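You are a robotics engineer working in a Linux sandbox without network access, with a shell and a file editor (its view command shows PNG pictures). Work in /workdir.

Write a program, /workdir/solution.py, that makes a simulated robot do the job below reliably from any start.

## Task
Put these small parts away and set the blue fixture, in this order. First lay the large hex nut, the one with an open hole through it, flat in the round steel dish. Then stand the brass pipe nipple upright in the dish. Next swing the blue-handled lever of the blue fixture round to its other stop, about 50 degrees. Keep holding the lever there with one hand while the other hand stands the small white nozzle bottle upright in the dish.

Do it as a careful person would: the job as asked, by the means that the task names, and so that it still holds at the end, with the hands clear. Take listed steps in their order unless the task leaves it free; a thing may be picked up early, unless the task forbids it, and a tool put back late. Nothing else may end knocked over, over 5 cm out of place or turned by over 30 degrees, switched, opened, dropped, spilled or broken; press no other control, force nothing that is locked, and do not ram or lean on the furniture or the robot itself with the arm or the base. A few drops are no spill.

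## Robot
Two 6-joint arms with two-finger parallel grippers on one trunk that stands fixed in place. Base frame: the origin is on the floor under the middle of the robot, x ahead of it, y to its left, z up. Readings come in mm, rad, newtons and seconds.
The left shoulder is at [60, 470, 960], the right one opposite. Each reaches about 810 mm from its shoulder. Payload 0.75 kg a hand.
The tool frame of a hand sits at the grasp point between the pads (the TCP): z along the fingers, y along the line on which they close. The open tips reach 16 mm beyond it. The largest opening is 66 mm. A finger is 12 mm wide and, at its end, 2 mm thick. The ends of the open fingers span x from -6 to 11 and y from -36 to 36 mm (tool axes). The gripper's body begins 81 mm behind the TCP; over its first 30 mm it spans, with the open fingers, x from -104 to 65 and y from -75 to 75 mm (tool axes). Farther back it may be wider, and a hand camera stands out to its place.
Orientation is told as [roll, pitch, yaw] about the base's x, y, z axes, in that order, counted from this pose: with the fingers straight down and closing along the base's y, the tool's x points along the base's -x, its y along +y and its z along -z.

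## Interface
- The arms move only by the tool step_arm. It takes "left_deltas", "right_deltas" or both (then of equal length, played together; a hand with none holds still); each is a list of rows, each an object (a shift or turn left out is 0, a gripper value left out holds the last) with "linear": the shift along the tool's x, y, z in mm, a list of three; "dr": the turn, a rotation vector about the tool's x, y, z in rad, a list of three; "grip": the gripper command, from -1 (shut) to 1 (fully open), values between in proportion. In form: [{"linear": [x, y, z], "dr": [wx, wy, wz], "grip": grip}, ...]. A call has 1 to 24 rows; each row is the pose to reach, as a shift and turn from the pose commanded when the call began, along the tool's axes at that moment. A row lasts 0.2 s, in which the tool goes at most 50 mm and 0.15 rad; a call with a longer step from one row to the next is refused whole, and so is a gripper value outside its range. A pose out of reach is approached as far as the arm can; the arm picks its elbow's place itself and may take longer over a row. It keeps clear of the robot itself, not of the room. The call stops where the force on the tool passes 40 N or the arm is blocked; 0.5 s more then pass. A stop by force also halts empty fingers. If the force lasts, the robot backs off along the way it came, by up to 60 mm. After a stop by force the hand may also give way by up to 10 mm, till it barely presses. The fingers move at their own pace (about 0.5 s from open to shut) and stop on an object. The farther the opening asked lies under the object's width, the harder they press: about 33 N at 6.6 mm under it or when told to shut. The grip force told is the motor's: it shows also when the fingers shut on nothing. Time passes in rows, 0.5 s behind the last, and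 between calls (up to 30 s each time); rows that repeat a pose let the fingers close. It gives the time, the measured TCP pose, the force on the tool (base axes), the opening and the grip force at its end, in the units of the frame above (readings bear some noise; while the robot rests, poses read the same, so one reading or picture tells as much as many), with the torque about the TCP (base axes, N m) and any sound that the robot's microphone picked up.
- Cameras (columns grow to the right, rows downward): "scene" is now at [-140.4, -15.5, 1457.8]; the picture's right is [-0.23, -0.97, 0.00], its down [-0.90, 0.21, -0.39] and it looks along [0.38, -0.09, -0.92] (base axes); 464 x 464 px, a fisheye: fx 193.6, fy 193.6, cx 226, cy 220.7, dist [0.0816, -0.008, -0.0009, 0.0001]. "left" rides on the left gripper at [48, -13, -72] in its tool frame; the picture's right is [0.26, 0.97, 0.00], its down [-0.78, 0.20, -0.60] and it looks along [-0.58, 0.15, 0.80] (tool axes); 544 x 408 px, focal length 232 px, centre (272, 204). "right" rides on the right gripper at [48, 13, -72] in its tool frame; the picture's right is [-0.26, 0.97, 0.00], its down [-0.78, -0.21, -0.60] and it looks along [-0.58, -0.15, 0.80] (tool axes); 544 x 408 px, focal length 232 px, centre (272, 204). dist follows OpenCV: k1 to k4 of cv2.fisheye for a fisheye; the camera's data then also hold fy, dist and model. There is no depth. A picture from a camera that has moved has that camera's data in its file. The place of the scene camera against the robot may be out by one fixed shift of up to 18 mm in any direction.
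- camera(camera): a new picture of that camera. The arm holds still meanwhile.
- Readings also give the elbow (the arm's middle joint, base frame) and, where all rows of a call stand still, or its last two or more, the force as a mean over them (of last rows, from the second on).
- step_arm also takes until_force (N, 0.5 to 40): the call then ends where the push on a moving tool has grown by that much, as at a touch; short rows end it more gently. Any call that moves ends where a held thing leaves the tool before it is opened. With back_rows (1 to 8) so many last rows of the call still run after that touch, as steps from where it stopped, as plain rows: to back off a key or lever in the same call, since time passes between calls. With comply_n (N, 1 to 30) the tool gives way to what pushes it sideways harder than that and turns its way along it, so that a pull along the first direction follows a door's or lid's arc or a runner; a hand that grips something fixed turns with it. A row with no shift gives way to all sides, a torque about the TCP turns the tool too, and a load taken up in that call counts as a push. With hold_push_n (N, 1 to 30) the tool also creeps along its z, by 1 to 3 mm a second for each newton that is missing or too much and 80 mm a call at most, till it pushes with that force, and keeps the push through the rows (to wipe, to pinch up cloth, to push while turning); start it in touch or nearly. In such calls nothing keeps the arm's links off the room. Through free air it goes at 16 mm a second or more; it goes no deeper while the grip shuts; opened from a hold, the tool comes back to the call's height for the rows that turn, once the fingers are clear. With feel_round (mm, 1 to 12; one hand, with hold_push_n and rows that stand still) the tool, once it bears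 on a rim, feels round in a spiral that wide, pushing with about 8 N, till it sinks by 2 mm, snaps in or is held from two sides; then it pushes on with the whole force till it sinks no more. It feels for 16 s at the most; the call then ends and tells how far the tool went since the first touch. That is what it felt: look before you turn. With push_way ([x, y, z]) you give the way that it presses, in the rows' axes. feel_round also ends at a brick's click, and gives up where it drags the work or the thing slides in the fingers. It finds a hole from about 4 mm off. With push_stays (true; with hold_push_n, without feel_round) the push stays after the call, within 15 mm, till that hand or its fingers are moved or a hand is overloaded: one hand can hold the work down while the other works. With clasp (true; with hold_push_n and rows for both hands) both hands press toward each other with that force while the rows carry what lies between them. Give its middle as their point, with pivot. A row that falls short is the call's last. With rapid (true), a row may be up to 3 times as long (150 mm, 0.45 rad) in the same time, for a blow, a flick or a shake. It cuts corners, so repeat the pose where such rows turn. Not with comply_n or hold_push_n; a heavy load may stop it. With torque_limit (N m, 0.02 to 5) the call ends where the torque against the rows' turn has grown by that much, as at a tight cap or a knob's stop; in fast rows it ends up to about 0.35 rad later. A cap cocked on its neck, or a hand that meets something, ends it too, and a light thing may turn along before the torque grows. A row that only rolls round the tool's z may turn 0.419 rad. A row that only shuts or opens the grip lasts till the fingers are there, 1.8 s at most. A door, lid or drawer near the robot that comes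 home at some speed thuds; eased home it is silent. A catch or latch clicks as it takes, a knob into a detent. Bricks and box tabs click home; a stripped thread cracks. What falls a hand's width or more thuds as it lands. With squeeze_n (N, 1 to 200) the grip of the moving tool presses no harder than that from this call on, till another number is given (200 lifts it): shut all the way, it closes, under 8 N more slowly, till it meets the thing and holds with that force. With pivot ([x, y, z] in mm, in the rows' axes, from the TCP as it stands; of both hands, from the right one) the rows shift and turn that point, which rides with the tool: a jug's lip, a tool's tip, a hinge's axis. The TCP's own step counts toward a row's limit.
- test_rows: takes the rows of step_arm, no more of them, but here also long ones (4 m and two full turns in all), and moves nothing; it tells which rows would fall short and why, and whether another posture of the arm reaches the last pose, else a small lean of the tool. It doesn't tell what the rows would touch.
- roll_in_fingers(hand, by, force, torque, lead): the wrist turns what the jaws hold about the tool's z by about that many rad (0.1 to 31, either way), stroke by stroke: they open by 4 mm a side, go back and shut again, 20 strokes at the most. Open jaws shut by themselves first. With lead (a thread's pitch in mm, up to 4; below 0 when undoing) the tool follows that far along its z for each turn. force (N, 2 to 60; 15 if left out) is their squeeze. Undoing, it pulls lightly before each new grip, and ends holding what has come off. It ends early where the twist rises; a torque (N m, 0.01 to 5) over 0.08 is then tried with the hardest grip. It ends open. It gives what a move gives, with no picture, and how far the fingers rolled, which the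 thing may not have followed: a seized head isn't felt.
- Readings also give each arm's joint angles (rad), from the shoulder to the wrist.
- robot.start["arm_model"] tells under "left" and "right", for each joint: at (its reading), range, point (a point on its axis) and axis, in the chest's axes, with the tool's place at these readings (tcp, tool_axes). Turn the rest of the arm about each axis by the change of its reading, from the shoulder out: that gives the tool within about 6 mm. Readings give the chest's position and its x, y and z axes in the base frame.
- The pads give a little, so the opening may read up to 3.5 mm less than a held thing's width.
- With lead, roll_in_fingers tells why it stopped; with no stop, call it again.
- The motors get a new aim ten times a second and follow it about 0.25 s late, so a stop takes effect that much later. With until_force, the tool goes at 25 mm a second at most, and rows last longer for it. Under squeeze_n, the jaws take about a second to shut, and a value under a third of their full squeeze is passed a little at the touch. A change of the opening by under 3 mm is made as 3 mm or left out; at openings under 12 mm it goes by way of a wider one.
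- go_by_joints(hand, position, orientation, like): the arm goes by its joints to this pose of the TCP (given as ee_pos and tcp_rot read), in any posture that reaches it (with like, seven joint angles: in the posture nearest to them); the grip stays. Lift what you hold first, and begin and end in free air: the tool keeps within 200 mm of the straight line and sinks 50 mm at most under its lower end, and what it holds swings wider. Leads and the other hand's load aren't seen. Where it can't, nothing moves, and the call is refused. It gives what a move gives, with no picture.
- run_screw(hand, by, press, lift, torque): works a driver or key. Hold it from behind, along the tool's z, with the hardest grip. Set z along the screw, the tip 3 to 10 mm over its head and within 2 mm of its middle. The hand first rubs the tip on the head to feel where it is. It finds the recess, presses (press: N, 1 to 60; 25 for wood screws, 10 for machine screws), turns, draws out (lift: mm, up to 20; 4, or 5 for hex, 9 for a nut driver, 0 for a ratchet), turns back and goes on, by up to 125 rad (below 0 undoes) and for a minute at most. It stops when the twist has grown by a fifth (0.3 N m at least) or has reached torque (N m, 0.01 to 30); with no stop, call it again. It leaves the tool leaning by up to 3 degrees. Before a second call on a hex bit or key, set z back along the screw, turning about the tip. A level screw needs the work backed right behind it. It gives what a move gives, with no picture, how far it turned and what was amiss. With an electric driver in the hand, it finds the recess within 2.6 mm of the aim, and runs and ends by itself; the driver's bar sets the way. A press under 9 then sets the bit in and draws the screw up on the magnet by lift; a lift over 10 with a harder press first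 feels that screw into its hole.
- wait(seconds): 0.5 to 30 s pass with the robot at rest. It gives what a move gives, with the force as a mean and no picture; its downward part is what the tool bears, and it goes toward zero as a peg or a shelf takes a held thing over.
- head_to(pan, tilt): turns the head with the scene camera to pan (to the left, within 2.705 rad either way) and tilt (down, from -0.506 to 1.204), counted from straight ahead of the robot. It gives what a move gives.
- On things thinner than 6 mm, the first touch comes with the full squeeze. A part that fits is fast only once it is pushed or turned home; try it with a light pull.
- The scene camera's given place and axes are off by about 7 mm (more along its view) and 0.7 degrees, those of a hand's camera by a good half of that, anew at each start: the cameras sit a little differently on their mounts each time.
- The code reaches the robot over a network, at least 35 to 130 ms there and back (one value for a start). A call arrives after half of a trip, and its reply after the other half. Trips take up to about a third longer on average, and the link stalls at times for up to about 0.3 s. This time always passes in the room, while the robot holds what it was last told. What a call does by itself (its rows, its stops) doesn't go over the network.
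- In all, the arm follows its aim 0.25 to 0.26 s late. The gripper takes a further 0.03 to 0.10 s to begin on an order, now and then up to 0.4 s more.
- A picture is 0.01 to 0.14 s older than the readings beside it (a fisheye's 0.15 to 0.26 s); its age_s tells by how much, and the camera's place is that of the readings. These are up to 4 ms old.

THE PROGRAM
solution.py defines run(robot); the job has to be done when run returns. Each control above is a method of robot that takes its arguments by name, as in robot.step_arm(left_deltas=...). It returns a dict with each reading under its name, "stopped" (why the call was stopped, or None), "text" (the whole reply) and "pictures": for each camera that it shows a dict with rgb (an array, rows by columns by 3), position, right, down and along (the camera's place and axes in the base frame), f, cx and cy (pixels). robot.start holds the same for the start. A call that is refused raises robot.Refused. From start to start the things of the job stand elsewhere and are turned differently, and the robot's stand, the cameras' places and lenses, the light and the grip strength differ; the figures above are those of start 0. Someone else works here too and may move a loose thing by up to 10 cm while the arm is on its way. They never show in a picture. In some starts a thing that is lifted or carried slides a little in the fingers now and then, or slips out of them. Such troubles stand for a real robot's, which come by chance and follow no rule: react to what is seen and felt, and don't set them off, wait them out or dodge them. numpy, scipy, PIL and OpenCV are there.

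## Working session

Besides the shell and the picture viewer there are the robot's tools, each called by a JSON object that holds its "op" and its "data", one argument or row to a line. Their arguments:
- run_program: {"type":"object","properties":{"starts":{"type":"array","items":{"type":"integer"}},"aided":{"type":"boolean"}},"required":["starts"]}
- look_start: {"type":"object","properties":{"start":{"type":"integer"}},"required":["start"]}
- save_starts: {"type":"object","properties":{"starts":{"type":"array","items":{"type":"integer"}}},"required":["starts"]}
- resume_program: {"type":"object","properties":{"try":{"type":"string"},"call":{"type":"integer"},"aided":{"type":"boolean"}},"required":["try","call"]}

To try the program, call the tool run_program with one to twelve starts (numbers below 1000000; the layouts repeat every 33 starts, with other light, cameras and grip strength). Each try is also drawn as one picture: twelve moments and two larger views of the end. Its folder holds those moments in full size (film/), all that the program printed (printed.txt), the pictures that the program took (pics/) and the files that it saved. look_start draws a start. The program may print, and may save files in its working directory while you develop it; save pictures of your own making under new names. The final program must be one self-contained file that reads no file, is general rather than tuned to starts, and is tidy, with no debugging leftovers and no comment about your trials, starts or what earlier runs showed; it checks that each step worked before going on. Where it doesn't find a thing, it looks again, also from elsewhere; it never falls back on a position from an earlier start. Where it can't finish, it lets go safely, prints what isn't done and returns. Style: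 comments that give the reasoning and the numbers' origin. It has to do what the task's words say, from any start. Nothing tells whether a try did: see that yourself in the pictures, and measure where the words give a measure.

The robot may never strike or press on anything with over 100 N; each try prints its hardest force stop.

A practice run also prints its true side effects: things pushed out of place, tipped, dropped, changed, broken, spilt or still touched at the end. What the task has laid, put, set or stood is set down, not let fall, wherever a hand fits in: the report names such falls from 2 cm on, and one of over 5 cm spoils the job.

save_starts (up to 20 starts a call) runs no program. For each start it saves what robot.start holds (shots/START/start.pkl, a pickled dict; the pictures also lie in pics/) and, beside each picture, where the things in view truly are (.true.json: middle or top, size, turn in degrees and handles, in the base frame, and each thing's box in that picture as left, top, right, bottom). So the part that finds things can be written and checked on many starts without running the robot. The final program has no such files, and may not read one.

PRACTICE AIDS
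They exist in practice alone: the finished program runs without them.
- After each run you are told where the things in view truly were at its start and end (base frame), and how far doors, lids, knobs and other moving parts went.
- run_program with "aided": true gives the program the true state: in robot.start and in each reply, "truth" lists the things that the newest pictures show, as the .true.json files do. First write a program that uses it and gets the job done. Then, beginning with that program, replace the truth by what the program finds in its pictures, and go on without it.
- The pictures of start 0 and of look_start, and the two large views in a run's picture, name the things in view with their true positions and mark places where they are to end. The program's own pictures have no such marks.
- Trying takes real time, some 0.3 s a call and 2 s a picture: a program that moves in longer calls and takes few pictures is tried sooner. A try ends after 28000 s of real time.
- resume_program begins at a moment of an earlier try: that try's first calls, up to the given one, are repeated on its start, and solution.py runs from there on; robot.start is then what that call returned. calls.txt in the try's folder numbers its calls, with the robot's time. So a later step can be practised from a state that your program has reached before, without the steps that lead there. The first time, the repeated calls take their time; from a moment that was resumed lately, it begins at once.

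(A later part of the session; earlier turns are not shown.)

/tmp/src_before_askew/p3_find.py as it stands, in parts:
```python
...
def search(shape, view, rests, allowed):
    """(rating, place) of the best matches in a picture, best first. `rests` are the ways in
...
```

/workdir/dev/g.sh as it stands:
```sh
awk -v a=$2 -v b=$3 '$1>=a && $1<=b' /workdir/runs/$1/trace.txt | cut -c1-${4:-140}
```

{"op": "run_program", "data": {
  "starts": [54,55,56,57,58,59,60,61],
  "aided": true
}}

```text
start 54: the program ran to its end; ended at 345 s after 180 calls; force stops 0; side effects: none; picture: runs/019_start54/film.png
truly, at the start (base frame, mm): heavy hex nut middle [506.0, 461.0, 888.0], turned 63.0 degrees; steel sorting dish middle [366.0, 215.0, 901.0], turned -174.0 degrees; brass pipe nipple middle [739.0, 357.0, 903.0], turned -73.0 degrees; blue holding fixture swing arm middle [527.0, -358.0, 896.0], turned to 0.0 degrees (shut 0.0, open 50.0); thread lock bottle middle [340.0, -100.0, 1002.0], turned 90.0 degrees; hammer middle [565.0, 80.0, 896.0], turned 94.0 degrees
truly, at the end (base frame, mm): heavy hex nut middle [394.0, 225.0, 892.0], turned 49.0 degrees; steel sorting dish middle [366.0, 215.0, 901.0], turned -174.0 degrees; brass pipe nipple middle [360.0, 184.0, 907.0], turned -103.0 degrees; blue holding fixture swing arm middle [553.0, -297.0, 896.0], turned to 50.0 degrees (shut 0.0, open 50.0); thread lock bottle middle [344.0, 234.0, 921.0], turned 78.0 degrees; hammer middle [565.0, 80.0, 896.0], turned 94.0 degrees; small combination spanner middle [820.0, 1.0, 899.0], turned 110.0 degrees
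truly, parts that move: blue holding fixture swing arm turns from 0 (shut) to 50 (open) degrees: 0 at the start, 0 to 50 on the way, 50 at the end; impact driver trigger slides from 0 (shut) to 6 (open) mm: -0 at the start, -0 to -0 on the way, -0 at the end; impact driver socket turns from 0 (shut) to 360 (open) degrees: 0 at the start, 0 to 0 on the way, 0 at the end; impact driver battery catch turns from 0 (shut) to 12 (open) degrees: -0 at the start, -0 to -0 on the way, -0 at the end
DROP ('nipple', 0.5) [553.6 303.5 1010.5 | 13 34 27]
SETBACK 73 the nipple slipped out of the fingers
The nut, the nipple and the bottle are in the dish, and the lever is at its other stop.
cpu 69 calls 181 t 344.5

start 55: the program ran to its end; ended at 254 s after 153 calls; force stops 0; side effects: none; picture: runs/019_start55/film.png
truly, at the start (base frame, mm): heavy hex nut middle [553.0, 343.0, 888.0], turned 152.0 degrees; steel sorting dish middle [385.0, 311.0, 901.0], turned 2.0 degrees; brass pipe nipple middle [718.0, 357.0, 903.0], turned -89.0 degrees; blue holding fixture swing arm middle [528.0, -358.0, 896.0], turned to 0.0 degrees (shut 0.0, open 50.0); thread lock bottle middle [340.0, -100.0, 1002.0], turned 90.0 degrees; hammer middle [565.0, 80.0, 896.0], turned 94.0 degrees
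truly, at the end (base frame, mm): heavy hex nut middle [409.0, 328.0, 892.0], turned -7.0 degrees; steel sorting dish middle [385.0, 311.0, 901.0], turned 2.0 degrees; brass pipe nipple middle [389.0, 276.0, 907.0], turned -151.0 degrees; blue holding fixture swing arm middle [553.0, -297.0, 896.0], turned to 50.0 degrees (shut 0.0, open 50.0); thread lock bottle middle [360.0, 325.0, 921.0], turned 94.0 degrees; hammer middle [565.0, 80.0, 896.0], turned 94.0 degrees; impact driver middle [604.0, 601.0, 1031.0], turned -22.0 degrees; battery pack middle [613.0, 597.0, 901.0], turned -22.0 degrees; small combination spanner middle [820.0, 1.0, 899.0], turned 110.0 degrees; build record pad middle [870.0, 0.0, 888.0], turned 98.0 degrees
truly, parts that move: blue holding fixture swing arm turns from 0 (shut) to 50 (open) degrees: 0 at the start, 0 to 50 on the way, 50 at the end; impact driver trigger slides from 0 (shut) to 6 (open) mm: -0 at the start, -0 to -0 on the way, -0 at the end; impact driver socket turns from 0 (shut) to 360 (open) degrees: 0 at the start, 0 to 0 on the way, 0 at the end; impact driver battery catch turns from 0 (shut) to 12 (open) degrees: -0 at the start, -0 to -0 on the way, -0 at the end
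DROP ('nut', 0.4) [536.8 353.5 983.4 | -15 -35 90]
SETBACK 48 the nut slipped out of the fingers
The nut, the nipple and the bottle are in the dish, and the lever is at its other stop.
cpu 42 calls 154 t 254.1

start 56: the program ran to its end; ended at 254 s after 151 calls; force stops 0; side effects: none; picture: runs/019_start56/film.png
truly, at the start (base frame, mm): heavy hex nut middle [620.0, 423.0, 888.0], turned 175.0 degrees; steel sorting dish middle [455.0, 208.0, 901.0], turned -91.0 degrees; brass pipe nipple middle [691.0, 347.0, 903.0], turned 4.0 degrees; blue holding fixture swing arm middle [578.0, -358.0, 896.0], turned to 0.0 degrees (shut 0.0, open 50.0); thread lock bottle middle [390.0, -100.0, 1002.0], turned 90.0 degrees; impact driver middle [654.0, 601.0, 1031.0], turned -22.0 degrees
truly, at the end (base frame, mm): heavy hex nut middle [485.0, 222.0, 892.0], turned 0.0 degrees; steel sorting dish middle [455.0, 208.0, 901.0], turned -91.0 degrees; brass pipe nipple middle [453.0, 177.0, 907.0], turned -21.0 degrees; blue holding fixture swing arm middle [603.0, -297.0, 896.0], turned to 50.0 degrees (shut 0.0, open 50.0); thread lock bottle middle [429.0, 225.0, 921.0], turned 145.0 degrees; hammer middle [615.0, 80.0, 896.0], turned 94.0 degrees; pipe plug middle [704.0, 491.0, 894.0], turned -10.0 degrees; small combination spanner middle [870.0, 1.0, 899.0], turned 110.0 degrees; impact driver middle [654.0, 601.0, 1031.0], turned -22.0 degrees; build record pad middle [920.0, 0.0, 888.0], turned 98.0 degrees
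truly, parts that move: blue holding fixture swing arm turns from 0 (shut) to 50 (open) degrees: 0 at the start, 0 to 50 on the way, 50 at the end; impact driver socket turns from 0 (shut) to 360 (open) degrees: 0 at the start, 0 to 0 on the way, 0 at the end; impact driver trigger slides from 0 (shut) to 6 (open) mm: -0 at the start, -0 to -0 on the way, -0 at the end; impact driver battery catch turns from 0 (shut) to 12 (open) degrees: -0 at the start, -0 to -0 on the way, -0 at the end
DROP ('nut', 0.4) [594.2 389.8 980.7 | 32 -34 30]
SETBACK 48 the nut slipped out of the fingers
The nut, the nipple and the bottle are in the dish, and the lever is at its other stop.
cpu 41 calls 152 t 253.5

start 57: the program ran to its end; ended at 339 s after 178 calls; force stops 0; side effects: none; picture: runs/019_start57/film.png
truly, at the start (base frame, mm): heavy hex nut middle [636.0, 318.0, 888.0], turned 111.0 degrees; steel sorting dish middle [366.0, 139.0, 901.0], turned 57.0 degrees; brass pipe nipple middle [539.0, 400.0, 903.0], turned -5.0 degrees; blue holding fixture swing arm middle [527.0, -408.0, 896.0], turned to 0.0 degrees (shut 0.0, open 50.0); thread lock bottle middle [340.0, -150.0, 1002.0], turned 90.0 degrees; impact driver middle [604.0, 551.0, 1031.0], turned -22.0 degrees; battery pack middle [613.0, 547.0, 901.0], turned -22.0 degrees; impact driver socket middle [681.0, 520.0, 1105.0], turned to 0.0 degrees (shut 0.0, open 360.0); hammer middle [565.0, 30.0, 896.0], turned 94.0 degrees
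truly, at the end (base frame, mm): heavy hex nut middle [395.0, 145.0, 892.0], turned 106.0 degrees; steel sorting dish middle [366.0, 139.0, 901.0], turned 57.0 degrees; brass pipe nipple middle [362.0, 114.0, 907.0], turned -109.0 degrees; blue holding fixture swing arm middle [553.0, -347.0, 896.0], turned to 50.0 degrees (shut 0.0, open 50.0); thread lock bottle middle [347.0, 162.0, 921.0], turned 35.0 degrees; hammer middle [565.0, 30.0, 896.0], turned 94.0 degrees; small combination spanner middle [820.0, -49.0, 899.0], turned 110.0 degrees; build record pad middle [870.0, -50.0, 888.0], turned 98.0 degrees
truly, parts that move: blue holding fixture swing arm turns from 0 (shut) to 50 (open) degrees: 0 at the start, 0 to 50 on the way, 50 at the end; impact driver socket turns from 0 (shut) to 360 (open) degrees: 0 at the start, 0 to 0 on the way, 0 at the end; impact driver trigger slides from 0 (shut) to 6 (open) mm: -0 at the start, -0 to -0 on the way, -0 at the end; impact driver battery catch turns from 0 (shut) to 12 (open) degrees: -0 at the start, -0 to -0 on the way, -0 at the end
DROP ('nipple', 0.35) [497.2 342.6 966.4 | -28 38 28]
SETBACK 73 the nipple slipped out of the fingers
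The nut, the nipple and the bottle are in the dish, and the lever is at its other stop.
cpu 69 calls 179 t 338.7

start 58: the program ran to its end; ended at 295 s after 162 calls; force stops 0; side effects: none; picture: runs/019_start58/film.png
truly, at the start (base frame, mm): heavy hex nut middle [636.0, 418.0, 888.0], turned 140.0 degrees; steel sorting dish middle [362.0, 170.0, 901.0], turned 4.0 degrees; brass pipe nipple middle [724.0, 332.0, 903.0], turned 89.0 degrees; blue holding fixture swing arm middle [527.0, -358.0, 896.0], turned to 0.0 degrees (shut 0.0, open 50.0); thread lock bottle middle [340.0, -100.0, 1002.0], turned 90.0 degrees; impact driver middle [604.0, 601.0, 1031.0], turned -22.0 degrees; impact driver trigger middle [634.0, 589.0, 1053.0], slid to -0.0 (shut 0.0, open 6.0); battery pack middle [613.0, 597.0, 901.0], turned -22.0 degrees; impact driver socket middle [681.0, 570.0, 1105.0], turned to 0.0 degrees (shut 0.0, open 360.0)
truly, at the end (base frame, mm): heavy hex nut middle [392.0, 176.0, 892.0], turned 116.0 degrees; steel sorting dish middle [362.0, 170.0, 901.0], turned 4.0 degrees; brass pipe nipple middle [354.0, 140.0, 907.0], turned -3.0 degrees; blue holding fixture swing arm middle [553.0, -297.0, 896.0], turned to 50.0 degrees (shut 0.0, open 50.0); thread lock bottle middle [341.0, 193.0, 921.0], turned 89.0 degrees; hammer middle [565.0, 80.0, 896.0], turned 94.0 degrees; small combination spanner middle [820.0, 1.0, 899.0], turned 110.0 degrees; pipe plug middle [654.0, 491.0, 894.0], turned -10.0 degrees
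truly, parts that move: blue holding fixture swing arm turns from 0 (shut) to 50 (open) degrees: 0 at the start, 0 to 50 on the way, 50 at the end; impact driver trigger slides from 0 (shut) to 6 (open) mm: -0 at the start, -0 to -0 on the way, -0 at the end; impact driver socket turns from 0 (shut) to 360 (open) degrees: 0 at the start, 0 to 0 on the way, 0 at the end; impact driver battery catch turns from 0 (shut) to 12 (open) degrees: -0 at the start, -0 to -0 on the way, -0 at the end
SETBACK 62 the nipple is not where it was
DROP ('nipple', 0.25) [583.1 319.5 962.7 | 25 -32 91]
SETBACK 85 the nipple slipped out of the fingers
The nut, the nipple and the bottle are in the dish, and the lever is at its other stop.
cpu 60 calls 163 t 294.7

start 59: the program ran to its end; ended at 258 s after 163 calls; force stops 0; side effects: none; picture: runs/019_start59/film.png
truly, at the start (base frame, mm): heavy hex nut middle [619.0, 300.0, 888.0], turned 42.0 degrees; steel sorting dish middle [373.0, 253.0, 901.0], turned -55.0 degrees; brass pipe nipple middle [547.0, 377.0, 903.0], turned 80.0 degrees; blue holding fixture swing arm middle [527.0, -408.0, 896.0], turned to 0.0 degrees (shut 0.0, open 50.0); thread lock bottle middle [340.0, -150.0, 1002.0], turned 90.0 degrees; impact driver middle [604.0, 551.0, 1031.0], turned -22.0 degrees; battery pack middle [613.0, 547.0, 901.0], turned -22.0 degrees; gearbox housing middle [577.0, 967.0, 1226.0], turned 90.0 degrees
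truly, at the end (base frame, mm): heavy hex nut middle [402.0, 267.0, 892.0], turned 45.0 degrees; steel sorting dish middle [373.0, 253.0, 901.0], turned -55.0 degrees; brass pipe nipple middle [374.0, 224.0, 907.0], turned 81.0 degrees; blue holding fixture swing arm middle [553.0, -347.0, 896.0], turned to 50.0 degrees (shut 0.0, open 50.0); thread lock bottle middle [350.0, 270.0, 921.0], turned 123.0 degrees; hammer middle [565.0, 30.0, 896.0], turned 94.0 degrees; pipe plug middle [654.0, 441.0, 894.0], turned -10.0 degrees; impact driver middle [604.0, 551.0, 1031.0], turned -22.0 degrees; battery pack middle [613.0, 547.0, 901.0], turned -22.0 degrees; small combination spanner middle [820.0, -49.0, 899.0], turned 110.0 degrees; build record pad middle [870.0, -50.0, 888.0], turned 98.0 degrees
truly, parts that move: blue holding fixture swing arm turns from 0 (shut) to 50 (open) degrees: 0 at the start, 0 to 50 on the way, 50 at the end; impact driver trigger slides from 0 (shut) to 6 (open) mm: -0 at the start, -0 to -0 on the way, -0 at the end; impact driver socket turns from 0 (shut) to 360 (open) degrees: 0 at the start, 0 to 0 on the way, 0 at the end; impact driver battery catch turns from 0 (shut) to 12 (open) degrees: -0 at the start, -0 to -0 on the way, -0 at the end
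SETBACK 39 the nut is not where it was
DROP ('bottle', 0.6) [334.7 114.0 1031.6 | -17 33 68]
SETBACK 131 the bottle slipped out of the fingers
The nut, the nipple and the bottle are in the dish, and the lever is at its other stop.
cpu 43 calls 164 t 257.7

start 60: the program ran to its end; ended at 1318 s after 318 calls; force stops 0; side effects: glue tipped; glue was dropped, not set down; thread lock bottle was let fall 92 cm into its place; picture: runs/019_start60/film.png
truly, at the start (base frame, mm): heavy hex nut middle [610.0, 473.0, 888.0], turned -159.0 degrees; steel sorting dish middle [373.0, 206.0, 901.0], turned -29.0 degrees; brass pipe nipple middle [711.0, 512.0, 903.0], turned 178.0 degrees; blue holding fixture swing arm middle [527.0, -308.0, 896.0], turned to 0.0 degrees (shut 0.0, open 50.0); thread lock bottle middle [340.0, -50.0, 1002.0], turned 90.0 degrees; hammer middle [565.0, 130.0, 896.0], turned 94.0 degrees
truly, at the end (base frame, mm): heavy hex nut middle [402.0, 214.0, 892.0], turned 173.0 degrees; steel sorting dish middle [373.0, 206.0, 901.0], turned -29.0 degrees; brass pipe nipple middle [369.0, 176.0, 907.0], turned 165.0 degrees; blue holding fixture swing arm middle [553.0, -247.0, 896.0], turned to 50.0 degrees (shut 0.0, open 50.0); hammer middle [565.0, 130.0, 896.0], turned 94.0 degrees; build record pad middle [870.0, 50.0, 888.0], turned 98.0 degrees; stubby screwdriver middle [920.0, 130.0, 912.0], turned 100.0 degrees
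truly, parts that move: blue holding fixture swing arm turns from 0 (shut) to 50 (open) degrees: 0 at the start, 0 to 50 on the way, 50 at the end; impact driver trigger slides from 0 (shut) to 6 (open) mm: -0 at the start, -0 to -0 on the way, -0 at the end; impact driver socket turns from 0 (shut) to 360 (open) degrees: 0 at the start, 0 to 0 on the way, 0 at the end; impact driver battery catch turns from 0 (shut) to 12 (open) degrees: -0 at the start, -0 to -0 on the way, -0 at the end
DROP ('bottle', 0.15) [331.1 -48.4 1043.1 | -31 -35 59]
SETBACK 117 the bottle slipped out of the fingers
SETBACK 168 the bottle is not where it was
SETBACK 196 the bottle is not where it was
SETBACK 211 the hand can't get at the bottle
SETBACK 234 the bottle is not where it was
SETBACK 290 the bottle is not where it was
SETBACK 310 the bottle is not where it was
SETBACK 313 the bottle is not where it was
Stopped: the bottle is not where it was. Not done: standing the bottle in the dish, leaving the lever at its stop.
cpu 861 calls 319 t 1317.4

start 61: the program ran to its end; ended at 229 s after 134 calls; force stops 0; side effects: none; picture: runs/019_start61/film.png
truly, at the start (base frame, mm): heavy hex nut middle [647.0, 339.0, 888.0], turned -150.0 degrees; steel sorting dish middle [375.0, 116.0, 901.0], turned -23.0 degrees; blue holding fixture swing arm middle [527.0, -458.0, 896.0], turned to 0.0 degrees (shut 0.0, open 50.0); thread lock bottle middle [340.0, -200.0, 1002.0], turned 90.0 degrees; impact driver middle [604.0, 501.0, 1031.0], turned -22.0 degrees; battery pack middle [613.0, 497.0, 901.0], turned -22.0 degrees; gearbox housing middle [577.0, 917.0, 1226.0], turned 90.0 degrees; hammer middle [565.0, -20.0, 896.0], turned 94.0 degrees
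truly, at the end (base frame, mm): heavy hex nut middle [404.0, 119.0, 892.0], turned 165.0 degrees; steel sorting dish middle [375.0, 116.0, 901.0], turned -23.0 degrees; brass pipe nipple middle [365.0, 83.0, 907.0], turned 48.0 degrees; blue holding fixture swing arm middle [553.0, -397.0, 896.0], turned to 50.0 degrees (shut 0.0, open 50.0); thread lock bottle middle [360.0, 141.0, 921.0], turned 26.0 degrees; hammer middle [565.0, -20.0, 896.0], turned 94.0 degrees; small combination spanner middle [820.0, -99.0, 899.0], turned 110.0 degrees; impact driver middle [604.0, 501.0, 1031.0], turned -22.0 degrees; build record pad middle [870.0, -100.0, 888.0], turned 98.0 degrees
truly, parts that move: blue holding fixture swing arm turns from 0 (shut) to 50 (open) degrees: 0 at the start, 0 to 50 on the way, 50 at the end; impact driver socket turns from 0 (shut) to 360 (open) degrees: 0 at the start, 0 to 0 on the way, 0 at the end; impact driver trigger slides from 0 (shut) to 6 (open) mm: -0 at the start, -0 to -0 on the way, -0 at the end; impact driver battery catch turns from 0 (shut) to 12 (open) degrees: -0 at the start, -0 to -0 on the way, -0 at the end
DROP ('bottle', 0.25) [356.2 -118.1 1026.1 | -73 0 60]
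The nut, the nipple and the bottle are in the dish, and the lever is at its other stop.
cpu 39 calls 135 t 229.1
```

```bash
cd /workdir; for s in 54 55 56 57 58 59 61; do echo == $s; awk '/DROP/{f=1} f' runs/019_start$s/trace.txt | grep "GRASP\|SETBACK\|HOVER\|grip left 0 -> [1-4]" | head -9| cut -c1-150; done; sh dev/g.sh 019_start61 100 122 150
```

```text
== 54
73 t136 SETBACK the nipple slipped out of the fingers
79 t153 GRASP nipple [591.7 287.0 894.2 | -10 88 0] ('[591.8 287.0 903.6 | -10 11]', 27, 'open 51 cost 8.0', 'disp 214.4')
87 t168   grip left 0 -> 29.9 27.1
95 t185 HOVER [529.6 420.9 902.4 | 148 6] cost 10.9
109 t222 GRASP nipple [531.7 420.1 893.4 | 147 90 0] ('[528.2 422.4 901.3 | -33 52]', 27, 'open 51 cost 14.8', 'disp 9.6')
117 t239   grip left 0 -> 29.9 27.3
124 t253 HOVER [368.6 193.3 910.2 | 47 -37] cost 4.2
152 t302 GRASP bottle [343.2 -98.1 1003.6 | 0 0 0] ('[341.9 -95.8 1006.2 | -60 34]', 28, 'open 48 cost 0.0', 'disp 1.1')
160 t314   grip left 0 -> 26.8 12.8
== 55
48 t84 SETBACK the nut slipped out of the fingers
54 t93 GRASP nut [651.2 319.0 889.4 | 0 0 12] ('[650.9 319.1 904.4 | -18 20]', 32, 'open 57 cost 5.0', 'disp 5.1')
63 t105   grip left 0 -> 33.1 27.2
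69 t114 HOVER [410.4 338.0 911.8 | -5 20] cost 0.2
80 t138 GRASP nipple [720.9 375.0 904.5 | 0 0 2] ('[718.2 376.4 912.4 | -28 37]', 27, 'open 51 cost 0.1', 'disp 3.4')
88 t151   grip left 0 -> 26.2 26.8
95 t161 HOVER [391.5 288.4 915.9 | -89 38] cost 0.7
124 t211 GRASP bottle [353.1 -91.7 1004.3 | 0 0 0] ('[351.8 -89.4 1007.0 | -60 34]', 28, 'open 48 cost 0.0', 'disp 1.1')
132 t224   grip left 0 -> 27.0 13.1
== 56
48 t85 SETBACK the nut slipped out of the fingers
54 t96 GRASP nut [683.1 445.4 889.6 | 0 0 4] ('[681.7 444.4 904.4 | 34 29]', 32, 'open 57 cost 2.9', 'disp 6.0')
62 t109   grip left 0 -> 33.3 32.2
68 t118 HOVER [488.0 215.3 907.7 | -1 29] cost 4.0
79 t142 GRASP nipple [700.2 339.2 904.7 | 0 0 33] ('[698.0 339.1 912.9 | 3 32]', 27, 'open 51 cost 0.1', 'disp 0.8')
87 t154   grip left 0 -> 26.2 32.0
93 t163 HOVER [457.5 172.1 914.3 | -22 33] cost 1.2
122 t209 GRASP bottle [395.8 -106.4 1003.7 | 0 0 0] ('[393.8 -103.0 1005.8 | -60 43]', 28, 'open 48 cost 0.0', 'disp 3.2')
131 t223   grip left 0 -> 26.9 12.3
== 57
73 t132 SETBACK the nipple slipped out of the fingers
78 t140 GRASP nipple [510.9 320.7 892.4 | 333 90 -0] ('[513.0 319.6 901.3 | -27 -3]', 27, 'open 51 cost 6.6', 'disp 214.0')
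86 t162   grip left 0 -> 30.0 26.8
94 t180 HOVER [497.8 302.5 903.5 | 133 -4] cost 1.3
107 t206 GRASP nipple [502.3 302.2 892.6 | 134 90 0] ('[499.4 305.2 900.5 | -46 52]', 27, 'open 51 cost 11.0', 'disp 9.2')
115 t228   grip left 0 -> 30.0 27.1
122 t243 HOVER [368.0 119.8 907.2 | 40 -37] cost 3.1
150 t294 GRASP bottle [345.6 -146.2 1001.3 | 0 0 0] ('[343.9 -142.2 1003.2 | -68 46]', 28, 'open 48 cost 0.0', 'disp 5.2')
158 t306   grip left 0 -> 26.8 13.8
== 58
85 t161 SETBACK the nipple slipped out of the fingers
91 t177 GRASP nipple [537.6 361.8 891.6 | 206 94 -0] ('[533.9 360.0 899.6 | 26 52]', 27, 'open 51 cost 14.8', 'disp 13.8')
99 t192   grip left 0 -> 30.0 21.4
106 t205 HOVER [357.7 143.2 910.6 | 27 -38] cost 4.2
134 t254 GRASP bottle [339.5 -101.1 1002.0 | 0 0 0] ('[338.5 -98.7 1004.6 | -68 34]', 28, 'open 48 cost 0.0', 'disp 1.1')
142 t265   grip left 0 -> 26.8 12.7
148 t274 HOVER [338.6 195.7 926.3 | -75 37] cost 0.0
== 59
131 t214 SETBACK the bottle slipped out of the fingers
135 t220 GRASP bottle [304.7 126.1 917.6 | 0 0 0] ('[305.7 125.7 920.6 | -23 11]', 28, 'open 48 cost 0.0', 'disp 0.0')
143 t232   grip left 0 -> 26.8 14.5
149 t239 HOVER [344.3 268.0 923.1 | -35 12] cost 0.0
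== 61
115 t199   grip left 0 -> 23.6 33.2
120 t206 HOVER [371.6 153.0 945.6 | -122 62] cost 0.0
100 t177   push [ 0.8 -0.7 -2.8] [592.4 -380.1 898.5 | 6 20] [3.1, -3.6, -3.7]
100 t177 SWUNG 51.3
101 t180   move [304.8 -88.5 1091.3 | -66 40] err [ 1.1  0.2 -5. ] w 65.7
102 t180 look_at [ 337.1 -162.3  995.7] [305.9 -88.4 1086.3 | -67 39]
102 t180   match bottle upright 1.07 [356.2 -192.4 1008.0 | 0 0 0] true [340.0, -200.0, 1002.0] y90.0 t0 
102 t180 GRASP bottle [356.2 -192.4 1008.0 | 0 0 0] ('[353.2 -187.2 1008.9 | -60 57]', 28, 'open 48 cost 2.5', 'disp 16.7')
103 t184   move [306.9 -107.0 1068.3 | -60 57] err [-0.8  1.2 -1.9] w 65.7
104 t185   grip left 48 -> 47.9 0.1
105 t185   track bottle 0.76/1.14 [355.9 -191.5 1007.6 | 0 0 0] d [-0.3  0.8 -0.4] true [340.0, -200.0, 1002.0] y90.0 t0 
106 t187   move [334.0 -153.6 1032.8 | -60 57] err [ 2.7  0.1 -0.4] w 47.9
107 t187   track bottle 0.64/0.96 [356.5 -192.6 1007.4 | 0 0 0] d [ 0.6 -1.1 -0.2] true [340.0, -200.0, 1002.0] y90.0 t0 
108 t190   move [353.5 -187.5 1008.3 | -60 57] err [-1.6  0.5 -0.7] w 47.9
109 t190   track bottle 0.58/0.35 [356.8 -193.3 1007.8 | 0 0 0] d [ 0.3 -0.6  0.4] true [340.0, -200.0, 1002.0] y90.0 t0 
109 t190   settle left True [ 1.9 -1.1 -1. ] lead [  1.1 -29.6  -7.8 -22.4  -4.2  10.7]
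110 t192   grip left 0 -> 26.6 16.1
111 t194   move [349.6 -180.8 1026.1 | -60 57] err [ 0.2 -0.2 -5.3] w 26.6
112 t194   measure_hold bottle 0.59/0.35 [354.6 -187.2 1021.1 | -60 1 60] d [ 0.7 -0.  -0.3] true [338.0, -194.0, 1016.0] y90.0 t0 
112 t194   hold [-3.1  0.8  6.2] slant 57.9 tilt 56.8
113 t196 DROP at [356.2 -118.1 1026.1 | -73 0 60]
114 t198   grip left 35 -> 34.6 0.2
115 t199   grip left 0 -> 23.6 33.2
116 t200   move [353.0 -111.7 1026.6 | -73 58] err [0.5 1.2 0.5] w 23.6
117 t204   move [367.7 151.8 980.3 | -122 58] err [ 5.1 -2.3  7.9] w 23.6
118 t204   measure_hold bottle 0.34/0.21 [372.0 142.4 967.8 | -121 2 60] d [ 2.1 -0.3  0.5] true [362.0, 140.0, 965.0] y25.0 t3 
118 t204   hold [14.8  2.8 16.3] slant 60.7 tilt 58.1
118 t204   track dish 0.40/0.40 [389.0 123.0 905.0 | 0 0 0] d [ 3.6 -0.6  0.9] true [375.0, 116.0, 901.0] y-23.0 t0 
119 t206   move [369.7 152.3 960.4 | -122 61] err [0.  0.2 3.7] w 23.6
120 t206   measure_hold bottle 0.50/0.30 [366.8 144.1 943.1 | -121 1 60] d [-1.8 -0.1 -0.5] true [357.0, 142.0, 941.0] y25.0 t4 
120 t206   hold [14.8  1.3 17.4] slant 61.6 tilt 61.0
120 t206   track dish 0.44/0.44 [389.0 123.4 903.8 | 0 0 0] d [ 0.   0.4 -1.3] true [375.0, 116.0, 901.0] y-23.0 t0 
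120 t206 HOVER [371.6 153.0 945.6 | -122 62] cost 0.0
121 t208   move [371.6 153.0 944.6 | -122 62] err [2.  1.1 0.9] w 23.6
122 t208   push [ 0.  -0.5  0.1] [373.7 153.6 945.5 | -121 62] [1.0, -0.8, 7.9]
```

```bash
cd /workdir; awk '/DROP/{f=1} f' runs/019_start60/trace.txt | grep -v "move\|look_at" | awk '!/match/ || $6>0.4' | cut -c1-130 | head -70
```

```text
113 t198 DROP at [331.1 -48.4 1043.1 | -31 -35 59]
114 t200   grip left 35 -> 34.6 0.0
115 t201   grip left 0 -> 0.0 25.7
117 t204   grip left 0 -> 0.0 25.4
117 t204 SETBACK the bottle slipped out of the fingers
119 t206   grip left 50 -> 50.2 0.0
121 t211   match bottle lying 0.44 [467.3 51.1 893.8 | 287 90 0] true [164.0, 45.0, 60.0] y18.0 t90 
123 t228   find bottle 0.09/0.00 [463.7 49.8 893.9 | 289 90 0] d [-3.6 -1.3  0.1] true [164.0, 45.0, 60.0] y18.0 t90 
123 t228   match bottle lying 0.44 [427.9 -41.6 893.3 | 250 90 0] true [164.0, 45.0, 60.0] y18.0 t90 
125 t244   find bottle 0.09/0.00 [425.0 -39.0 893.4 | 260 85 0] d [-2.9  2.6  0.1] true [164.0, 45.0, 60.0] y18.0 t90 
125 t244   match bottle lying 0.85 [568.2 12.3 892.7 | 93 90 0] true [164.0, 45.0, 60.0] y18.0 t90 
127 t265   find bottle 0.27/0.17 [569.7 12.1 892.4 | 94 89 0] d [ 1.5 -0.2 -0.3] true [164.0, 45.0, 60.0] y18.0 t90 
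127 t265   match bottle lying 0.42 [546.1 0.5 893.2 | 146 90 0] true [164.0, 45.0, 60.0] y18.0 t90 
129 t278   find bottle 0.23/0.34 [544.3 -1.3 892.9 | 150 89 0] d [-1.7 -1.8 -0.3] true [164.0, 45.0, 60.0] y18.0 t90 
129 t278   match bottle lying 0.46 [571.2 -20.1 894.0 | 279 90 0] true [164.0, 45.0, 60.0] y18.0 t90 
131 t292   match bottle upright 0.45 [441.4 -41.1 982.0 | 0 0 0] true [164.0, 45.0, 60.0] y18.0 t90 
131 t292   match bottle lying 0.49 [431.2 -33.7 977.7 | 323 90 0] true [164.0, 45.0, 60.0] y18.0 t90 
133 t307   find bottle 0.22/0.00 [426.7 -39.7 978.1 | 318 88 0] d [-4.6 -6.   0.5] true [164.0, 45.0, 60.0] y18.0 t90 
133 t307   match bottle lying 0.48 [300.1 -122.1 980.1 | 179 90 0] true [164.0, 45.0, 60.0] y18.0 t90 
135 t323   find bottle 0.11/0.00 [300.4 -123.6 980.8 | 181 91 0] d [ 0.3 -1.5  0.7] true [164.0, 45.0, 60.0] y18.0 t90 
135 t323   match bottle lying 0.49 [412.0 -119.3 959.1 | 91 90 0] true [164.0, 45.0, 60.0] y18.0 t90 
137 t336   find bottle 0.10/0.00 [407.3 -117.5 958.9 | 91 94 0] d [-4.6  1.8 -0.2] true [164.0, 45.0, 60.0] y18.0 t90 
139 t349   find bottle 0.11/0.00 [305.5 -126.0 978.6 | 181 92 0] d [-4.6 -1.4  0.4] true [164.0, 45.0, 60.0] y18.0 t90 
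139 t349   match bottle upright 0.48 [565.8 -12.3 917.4 | 0 0 0] true [164.0, 45.0, 60.0] y18.0 t90 
139 t349   match bottle lying 0.53 [413.7 -119.3 959.1 | 92 90 0] true [164.0, 45.0, 60.0] y18.0 t90 
141 t363   find bottle 0.07/0.00 [413.3 -119.1 958.5 | 85 89 0] d [-0.4  0.2 -0.6] true [164.0, 45.0, 60.0] y18.0 t90 
143 t376   match bottle lying 0.53 [257.3 -111.7 979.3 | 269 90 0] true [164.0, 45.0, 60.0] y18.0 t90 
145 t389   find bottle 0.19/0.11 [252.4 -117.0 979.1 | 272 93 0] d [-4.9 -5.3 -0.2] true [164.0, 45.0, 60.0] y18.0 t90 
145 t389   match bottle upright 0.48 [494.1 -129.6 917.0 | 0 0 0] true [164.0, 45.0, 60.0] y18.0 t90 
145 t389   match bottle lying 0.55 [375.7 -145.9 978.8 | 260 90 0] true [164.0, 45.0, 60.0] y18.0 t90 
147 t402   find bottle 0.11/0.00 [371.9 -143.8 977.4 | 267 88 0] d [-3.9  2.1 -1.4] true [164.0, 45.0, 60.0] y18.0 t90 
147 t402   match bottle lying 0.53 [276.9 -136.9 977.0 | 180 90 0] true [164.0, 45.0, 60.0] y18.0 t90 
149 t414   match bottle upright 0.49 [580.6 71.8 916.5 | 0 0 0] true [164.0, 45.0, 60.0] y18.0 t90 
149 t414   match bottle lying 0.75 [563.9 156.1 895.0 | 111 90 0] true [164.0, 45.0, 60.0] y18.0 t90 
151 t433   find bottle 0.14/0.13 [555.6 156.4 893.7 | 99 87 0] d [-8.3  0.3 -1.3] true [164.0, 45.0, 60.0] y18.0 t90 
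153 t446   find bottle 0.25/0.24 [551.8 221.2 892.8 | 272 88 0] d [-0.4  1.6 -0.7] true [164.0, 45.0, 60.0] y18.0 t90 
155 t458   find bottle 0.19/0.11 [571.7 247.6 894.3 | 10 89 0] d [-0.8 -1.8 -0. ] true [164.0, 45.0, 60.0] y18.0 t90 
155 t458   match bottle lying 0.46 [420.0 190.1 896.6 | 212 90 0] true [164.0, 45.0, 60.0] y18.0 t90 
157 t468   find bottle 0.10/0.09 [423.6 185.1 897.8 | 209 91 0] d [ 3.6 -4.9  1.2] true [164.0, 45.0, 60.0] y18.0 t90 
159 t483   find bottle 0.20/0.12 [372.8 229.8 897.5 | 145 90 0] d [-3.7  2.  -0.5] true [164.0, 45.0, 60.0] y18.0 t90 
159 t483   match bottle lying 0.59 [438.5 132.0 893.1 | 298 90 0] true [164.0, 45.0, 60.0] y18.0 t90 
161 t496   find bottle 0.06/0.03 [437.1 132.6 892.8 | 300 88 0] d [-1.4  0.6 -0.3] true [164.0, 45.0, 60.0] y18.0 t90 
161 t496   match bottle lying 0.50 [557.5 221.2 893.4 | 261 90 0] true [164.0, 45.0, 60.0] y18.0 t90 
163 t510   match bottle lying 0.47 [371.7 87.6 978.7 | 268 90 0] true [164.0, 45.0, 60.0] y18.0 t90 
165 t524   find bottle 0.11/0.04 [362.8 91.0 977.8 | 266 92 0] d [-8.9  3.4 -0.9] true [164.0, 45.0, 60.0] y18.0 t90 
165 t524   match bottle upright 0.41 [320.5 106.2 917.4 | 0 0 0] true [164.0, 45.0, 60.0] y18.0 t90 
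165 t524   match bottle lying 0.56 [337.4 143.6 958.4 | 88 90 0] true [164.0, 45.0, 60.0] y18.0 t90 
165 t524 GRASP bottle [337.4 143.6 958.4 | 88 90 0] ('[337.4 143.1 965.8 | -92 57]', 28, 'open 48 cost 0.0', 'disp 3.7')
167 t544   grip left 48 -> 47.0 0.0
168 t544   track bottle 0.17/0.00 [340.6 148.0 955.8 | 88 89 0] d [ 3.2  4.4 -2.7] true [164.0, 45.0, 60.0] y18.0 t90 
168 t544 SETBACK the bottle is not where it was
170 t546   grip left 50 -> 50.2 0.1
172 t552   match bottle lying 0.47 [473.8 76.2 958.8 | 111 90 0] true [164.0, 45.0, 60.0] y18.0 t90 
174 t564   find bottle 0.15/0.09 [475.3 78.9 958.9 | 106 91 0] d [1.5 2.7 0.1] true [164.0, 45.0, 60.0] y18.0 t90 
174 t564   match bottle lying 0.44 [446.9 -13.5 957.6 | 226 90 0] true [164.0, 45.0, 60.0] y18.0 t90 
176 t577   find bottle 0.01/0.00 [445.1 -9.5 956.8 | 234 87 0] d [-1.8  4.  -0.8] true [164.0, 45.0, 60.0] y18.0 t90 
176 t577   match bottle lying 0.60 [506.2 54.8 957.9 | 285 90 0] true [164.0, 45.0, 60.0] y18.0 t90 
178 t591   find bottle 0.13/0.08 [497.3 59.9 955.5 | 288 86 0] d [-8.9  5.1 -2.4] true [164.0, 45.0, 60.0] y18.0 t90 
178 t591   match bottle lying 0.47 [435.4 -7.4 958.6 | 236 90 0] true [164.0, 45.0, 60.0] y18.0 t90 
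180 t603   find bottle 0.14/0.01 [439.5 -5.4 958.6 | 236 93 0] d [4.1 2.  0.1] true [164.0, 45.0, 60.0] y18.0 t90 
180 t603   match bottle upright 0.41 [393.0 67.1 1002.4 | 0 0 0] true [164.0, 45.0, 60.0] y18.0 t90 
180 t603   match bottle lying 0.66 [303.0 -125.5 977.6 | 182 90 0] true [164.0, 45.0, 60.0] y18.0 t90 
182 t616   find bottle 0.11/0.00 [303.3 -126.4 978.3 | 183 92 0] d [ 0.4 -0.9  0.8] true [164.0, 45.0, 60.0] y18.0 t90 
182 t616   match bottle lying 0.46 [392.3 -100.7 978.4 | 92 90 0] true [164.0, 45.0, 60.0] y18.0 t90 
184 t630   find bottle 0.19/0.00 [383.7 -102.1 977.8 | 90 92 0] d [-8.6 -1.4 -0.6] true [164.0, 45.0, 60.0] y18.0 t90 
184 t630   match bottle lying 0.58 [285.0 -125.5 977.3 | 177 90 0] true [164.0, 45.0, 60.0] y18.0 t90 
186 t644   find bottle 0.16/0.01 [285.8 -122.6 976.6 | 173 94 0] d [ 0.8  2.8 -0.8] true [164.0, 45.0, 60.0] y18.0 t90 
186 t644   match bottle lying 0.46 [387.2 -99.4 979.4 | 92 90 0] true [164.0, 45.0, 60.0] y18.0 t90 
188 t657   find bottle 0.17/0.00 [381.8 -96.8 978.0 | 93 86 0] d [-5.4  2.6 -1.4] true [164.0, 45.0, 60.0] y18.0 t90 
188 t657   match bottle lying 0.48 [282.8 -120.4 979.8 | 174 90 0] true [164.0, 45.0, 60.0] y18.0 t90 
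```

```bash
cd /workdir; cat dev/f1.py; grep -c look_at runs/019_start60/trace.txt
```

```text
# cols run:call ... : pictures with all fits of those calls
exec(open('/workdir/dev/ld.py').read())
S={s.name:s for s in (NUT,NIPPLE,BOTTLE,DISH,LEVER)}
ims=[];lab=[];run=None
for a in sys.argv[2:]:
    if ':' in a:
        run,a=a.split(':'); run=run.replace('_','_start'); log=pickle.load(open(f'/workdir/runs/{run}/log.pkl','rb')); fits=pickle.load(open(f'/workdir/runs/{run}/fits.pkl','rb'))
    c=int(a)
    while not log[c][2]['pictures']: c-=1
    h,p=list(log[c][2]['pictures'].items())[0]
    v=View(p,Calibration(h),66); im=canvas(v,1); t=run[9:]+':'+str(c)
    for k,(call,name,place,rating,pl,ax) in enumerate(fits):
        if call==c:
            v.place,v.axes=pl,ax; draw(im,v,S[name],place,n=80); t+=' %s %.2f'%(name[:3],rating)
    ims.append(im); lab.append(t)
mont(ims,'v/a.png',int(sys.argv[1]),1.0 if len(ims)<7 else 0.8,lab)
83
```

```bash
cd /workdir; cat > dev/k2.py <<'E'
import re,glob,collections,numpy as np
D=collections.defaultdict(list)
for f in sorted(glob.glob('runs/01[2-9]_*/trace.txt')+glob.glob('runs/0[2-9]*/trace.txt')):
    for l in open(f):
        m=re.search(r'match (\w+) (\w+) (-?[\d.]+) \[(\S+) (\S+) (\S+) \|.*true \[(\S+), (\S+), (\S+)\] y\S* t(\d*)',l)
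        if m:
            a=np.array(m.groups()[3:9],float); d=np.linalg.norm(a[:3]-a[3:])
            ok=d<32 and (m[2]=='lying')==(60<int(m[10] or 0)<120)
            D[m[1],m[2],'true' if ok else 'wrongpose' if d<32 else 'false'].append(float(m[3]))
for k in sorted(D):
    v=np.sort(D[k]); print(k,len(v),'low',v[:6],'med %.2f'%np.median(v),'high',v[-6:])
E
python3 dev/k2.py; python3 dev/f1.py 3 019_60:121 125 149 165 176 180
```

```text
('bottle', 'lying', 'false') 71 low [0.35 0.36 0.38 0.38 0.39 0.39] med 0.47 high [0.59 0.6  0.63 0.66 0.75 0.85]
('bottle', 'lying', 'true') 9 low [0.89 0.94 1.15 1.16 1.16 1.16] med 1.16 high [1.16 1.16 1.16 1.16 1.16 1.17]
('bottle', 'upright', 'false') 81 low [0.24 0.24 0.24 0.25 0.25 0.25] med 0.34 high [0.45 0.48 0.48 0.49 0.53 0.55]
('bottle', 'upright', 'true') 67 low [0.84 0.97 0.97 0.99 1.01 1.02] med 1.12 high [1.19 1.2  1.2  1.2  1.2  1.22]
('dish', 'upright', 'false') 30 low [0.19 0.19 0.19 0.19 0.19 0.2 ] med 0.26 high [0.31 0.33 0.33 0.34 0.35 0.37]
('dish', 'upright', 'true') 69 low [0.35 0.39 0.42 0.43 0.46 0.58] med 0.73 high [0.77 0.77 0.77 0.77 0.77 0.78]
('nipple', 'lying', 'false') 38 low [0.07 0.1  0.11 0.12 0.13 0.13] med 0.27 high [0.36 0.37 0.38 0.38 0.4  0.44]
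('nipple', 'lying', 'true') 26 low [0.41 0.45 0.46 0.46 0.46 0.46] med 0.49 high [0.57 0.58 0.59 0.59 0.61 0.62]
('nipple', 'lying', 'wrongpose') 9 low [0.12 0.19 0.24 0.27 0.34 0.34] med 0.34 high [0.27 0.34 0.34 0.36 0.38 0.44]
('nipple', 'upright', 'false') 51 low [0.08 0.09 0.09 0.09 0.11 0.11] med 0.29 high [0.38 0.38 0.4  0.4  0.41 0.52]
('nipple', 'upright', 'true') 100 low [0.13 0.19 0.3  0.41 0.44 0.45] med 0.68 high [0.78 0.79 0.79 0.79 0.8  0.8 ]
('nipple', 'upright', 'wrongpose') 13 low [0.19 0.2  0.21 0.21 0.24 0.24] med 0.26 high [0.26 0.27 0.31 0.32 0.34 0.36]
('nut', 'lying', 'false') 1 low [0.28] med 0.28 high [0.28]
('nut', 'upright', 'false') 1 low [0.23] med 0.23 high [0.23]
('nut', 'upright', 'true') 79 low [0.52 0.52 0.55 0.56 0.59 0.6 ] med 0.72 high [0.81 0.82 0.82 0.84 0.84 0.84]
```

View /workdir/v/a.png

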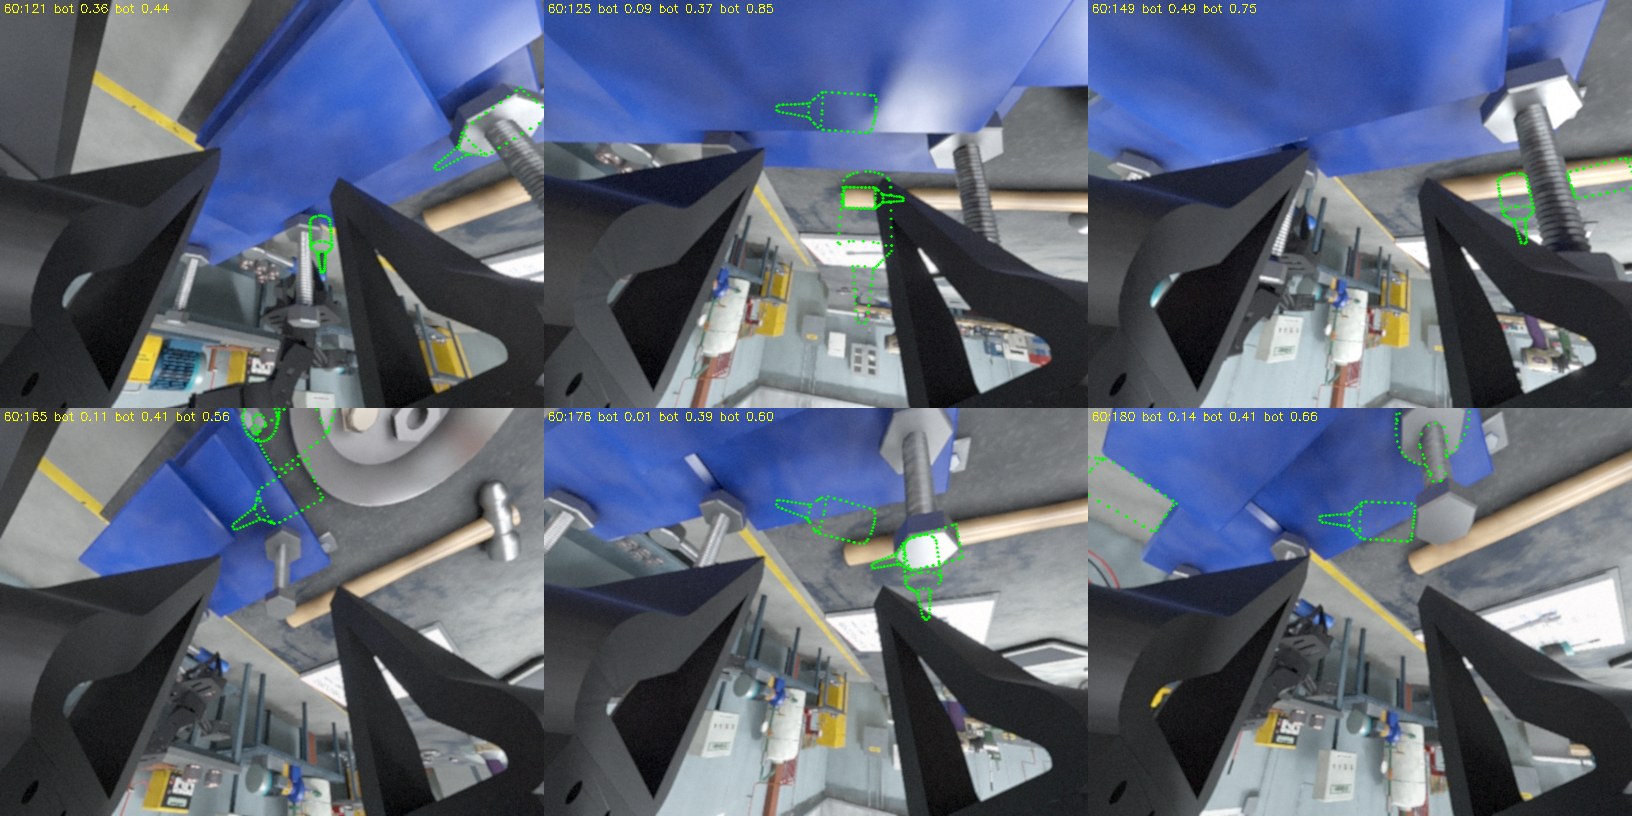

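```bash
cd /workdir; cat > dev/k3.py <<'E'
import re,glob,collections,numpy as np,sys
D=collections.defaultdict(list)
for f in sorted(glob.glob('runs/01[2-9]_*/trace.txt')+glob.glob('runs/0[2-9]*/trace.txt')):
    L=open(f).read().splitlines(); ctx='pick'
    for l in L:
        if 'GRASP' in l: ctx='pick'
        if 'measure_hold' in l: ctx='hover'
        if 'look_at' in l: ctx='check'
        m=re.search(r'(track|find) (\w+) (-?[\d.]+)/(-?[\d.]+) \[(\S+) (\S+) (\S+) \|.*true \[(\S+), (\S+), (\S+)\]',l)
        if m:
            a=np.array(m.groups()[4:10],float); d=np.linalg.norm(a[:3]-a[3:]); g=0.7 if m[2]=='bottle' and int(f[5:8])<20 else 1
            v=max(float(m[3]),g*float(m[4])) if m[1]=='track' else g*float(m[4])
            D[m[2],m[1],ctx,'true' if d<35 else 'false'].append((round(v,2),f[6:8]+'_'+f[14:-10]+':'+l.split()[0]))
for k in sorted(D):
    v=sorted(D[k]); print(*k,len(v),'med',v[len(v)//2][0],*(v[:4] if k[3]=='true' else v[-4:]))
E
python3 dev/k3.py | tr -d "',"
```

```text
bottle find check false 61 med 0.03 (0.27 19_60:229) (0.27 19_60:283) (0.28 19_60:211) (0.38 19_60:303)
bottle find check true 3 med 0.76 (0.73 18_53:122) (0.76 17_50:139) (0.79 17_53:122)
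bottle track check true 57 med 0.67 (0.49 13_17:200) (0.53 16_33:183) (0.59 13_12:247) (0.59 14_45:137)
bottle track pick false 10 med 0.24 (0.26 19_60:286) (0.29 19_60:232) (0.37 19_60:306) (0.37 19_60:308)
bottle track pick true 210 med 0.71 (0.52 15_20:116) (0.54 18_53:108) (0.55 12_2:108) (0.55 13_17:124)
dish find check false 4 med 0.21 (0.07 15_34:42) (0.11 15_34:48) (0.21 15_34:40) (0.21 15_34:44)
dish find check true 1 med 0.63 (0.63 15_34:52)
dish track check true 196 med 0.68 (0.59 13_15:93) (0.6 15_34:79) (0.62 13_15:118) (0.62 13_15:164)
dish track hover false 1 med 0.14 (0.14 13_15:42)
dish track hover true 359 med 0.42 (0.18 15_22:70) (0.2 15_34:154) (0.22 15_26:45) (0.22 16_43:66)
nipple find check false 3 med 0.01 (0.01 16_33:83) (0.01 16_33:85) (0.12 16_33:79)
nipple find check true 30 med 0.58 (0.42 17_49:100) (0.42 17_49:86) (0.43 17_49:114) (0.44 16_33:87)
nipple track check true 120 med 0.53 (0.37 14_45:137) (0.37 15_36:124) (0.37 18_49:100) (0.39 13_12:98)
nipple track pick false 11 med -0.0 (-0.0 16_42:62) (-0.0 19_58:62) (0.01 16_37:63) (0.04 15_34:88)
nipple track pick true 299 med 0.63 (0.29 13_12:180) (0.33 16_33:94) (0.34 12_6:72) (0.34 16_33:120)
nut find check true 5 med 0.77 (0.75 19_55:54) (0.76 19_56:54) (0.77 19_59:46) (0.82 16_44:44)
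nut track check true 196 med 0.69 (0.44 13_17:169) (0.45 13_17:67) (0.48 13_17:198) (0.48 13_17:95)
nut track pick false 5 med 0.01 (0.0 17_46:37) (0.01 13_25:35) (0.01 16_44:37) (0.06 13_17:35)
nut track pick true 215 med 0.73 (0.47 16_44:66) (0.57 15_20:33) (0.6 16_44:68) (0.61 14_19:50)
```

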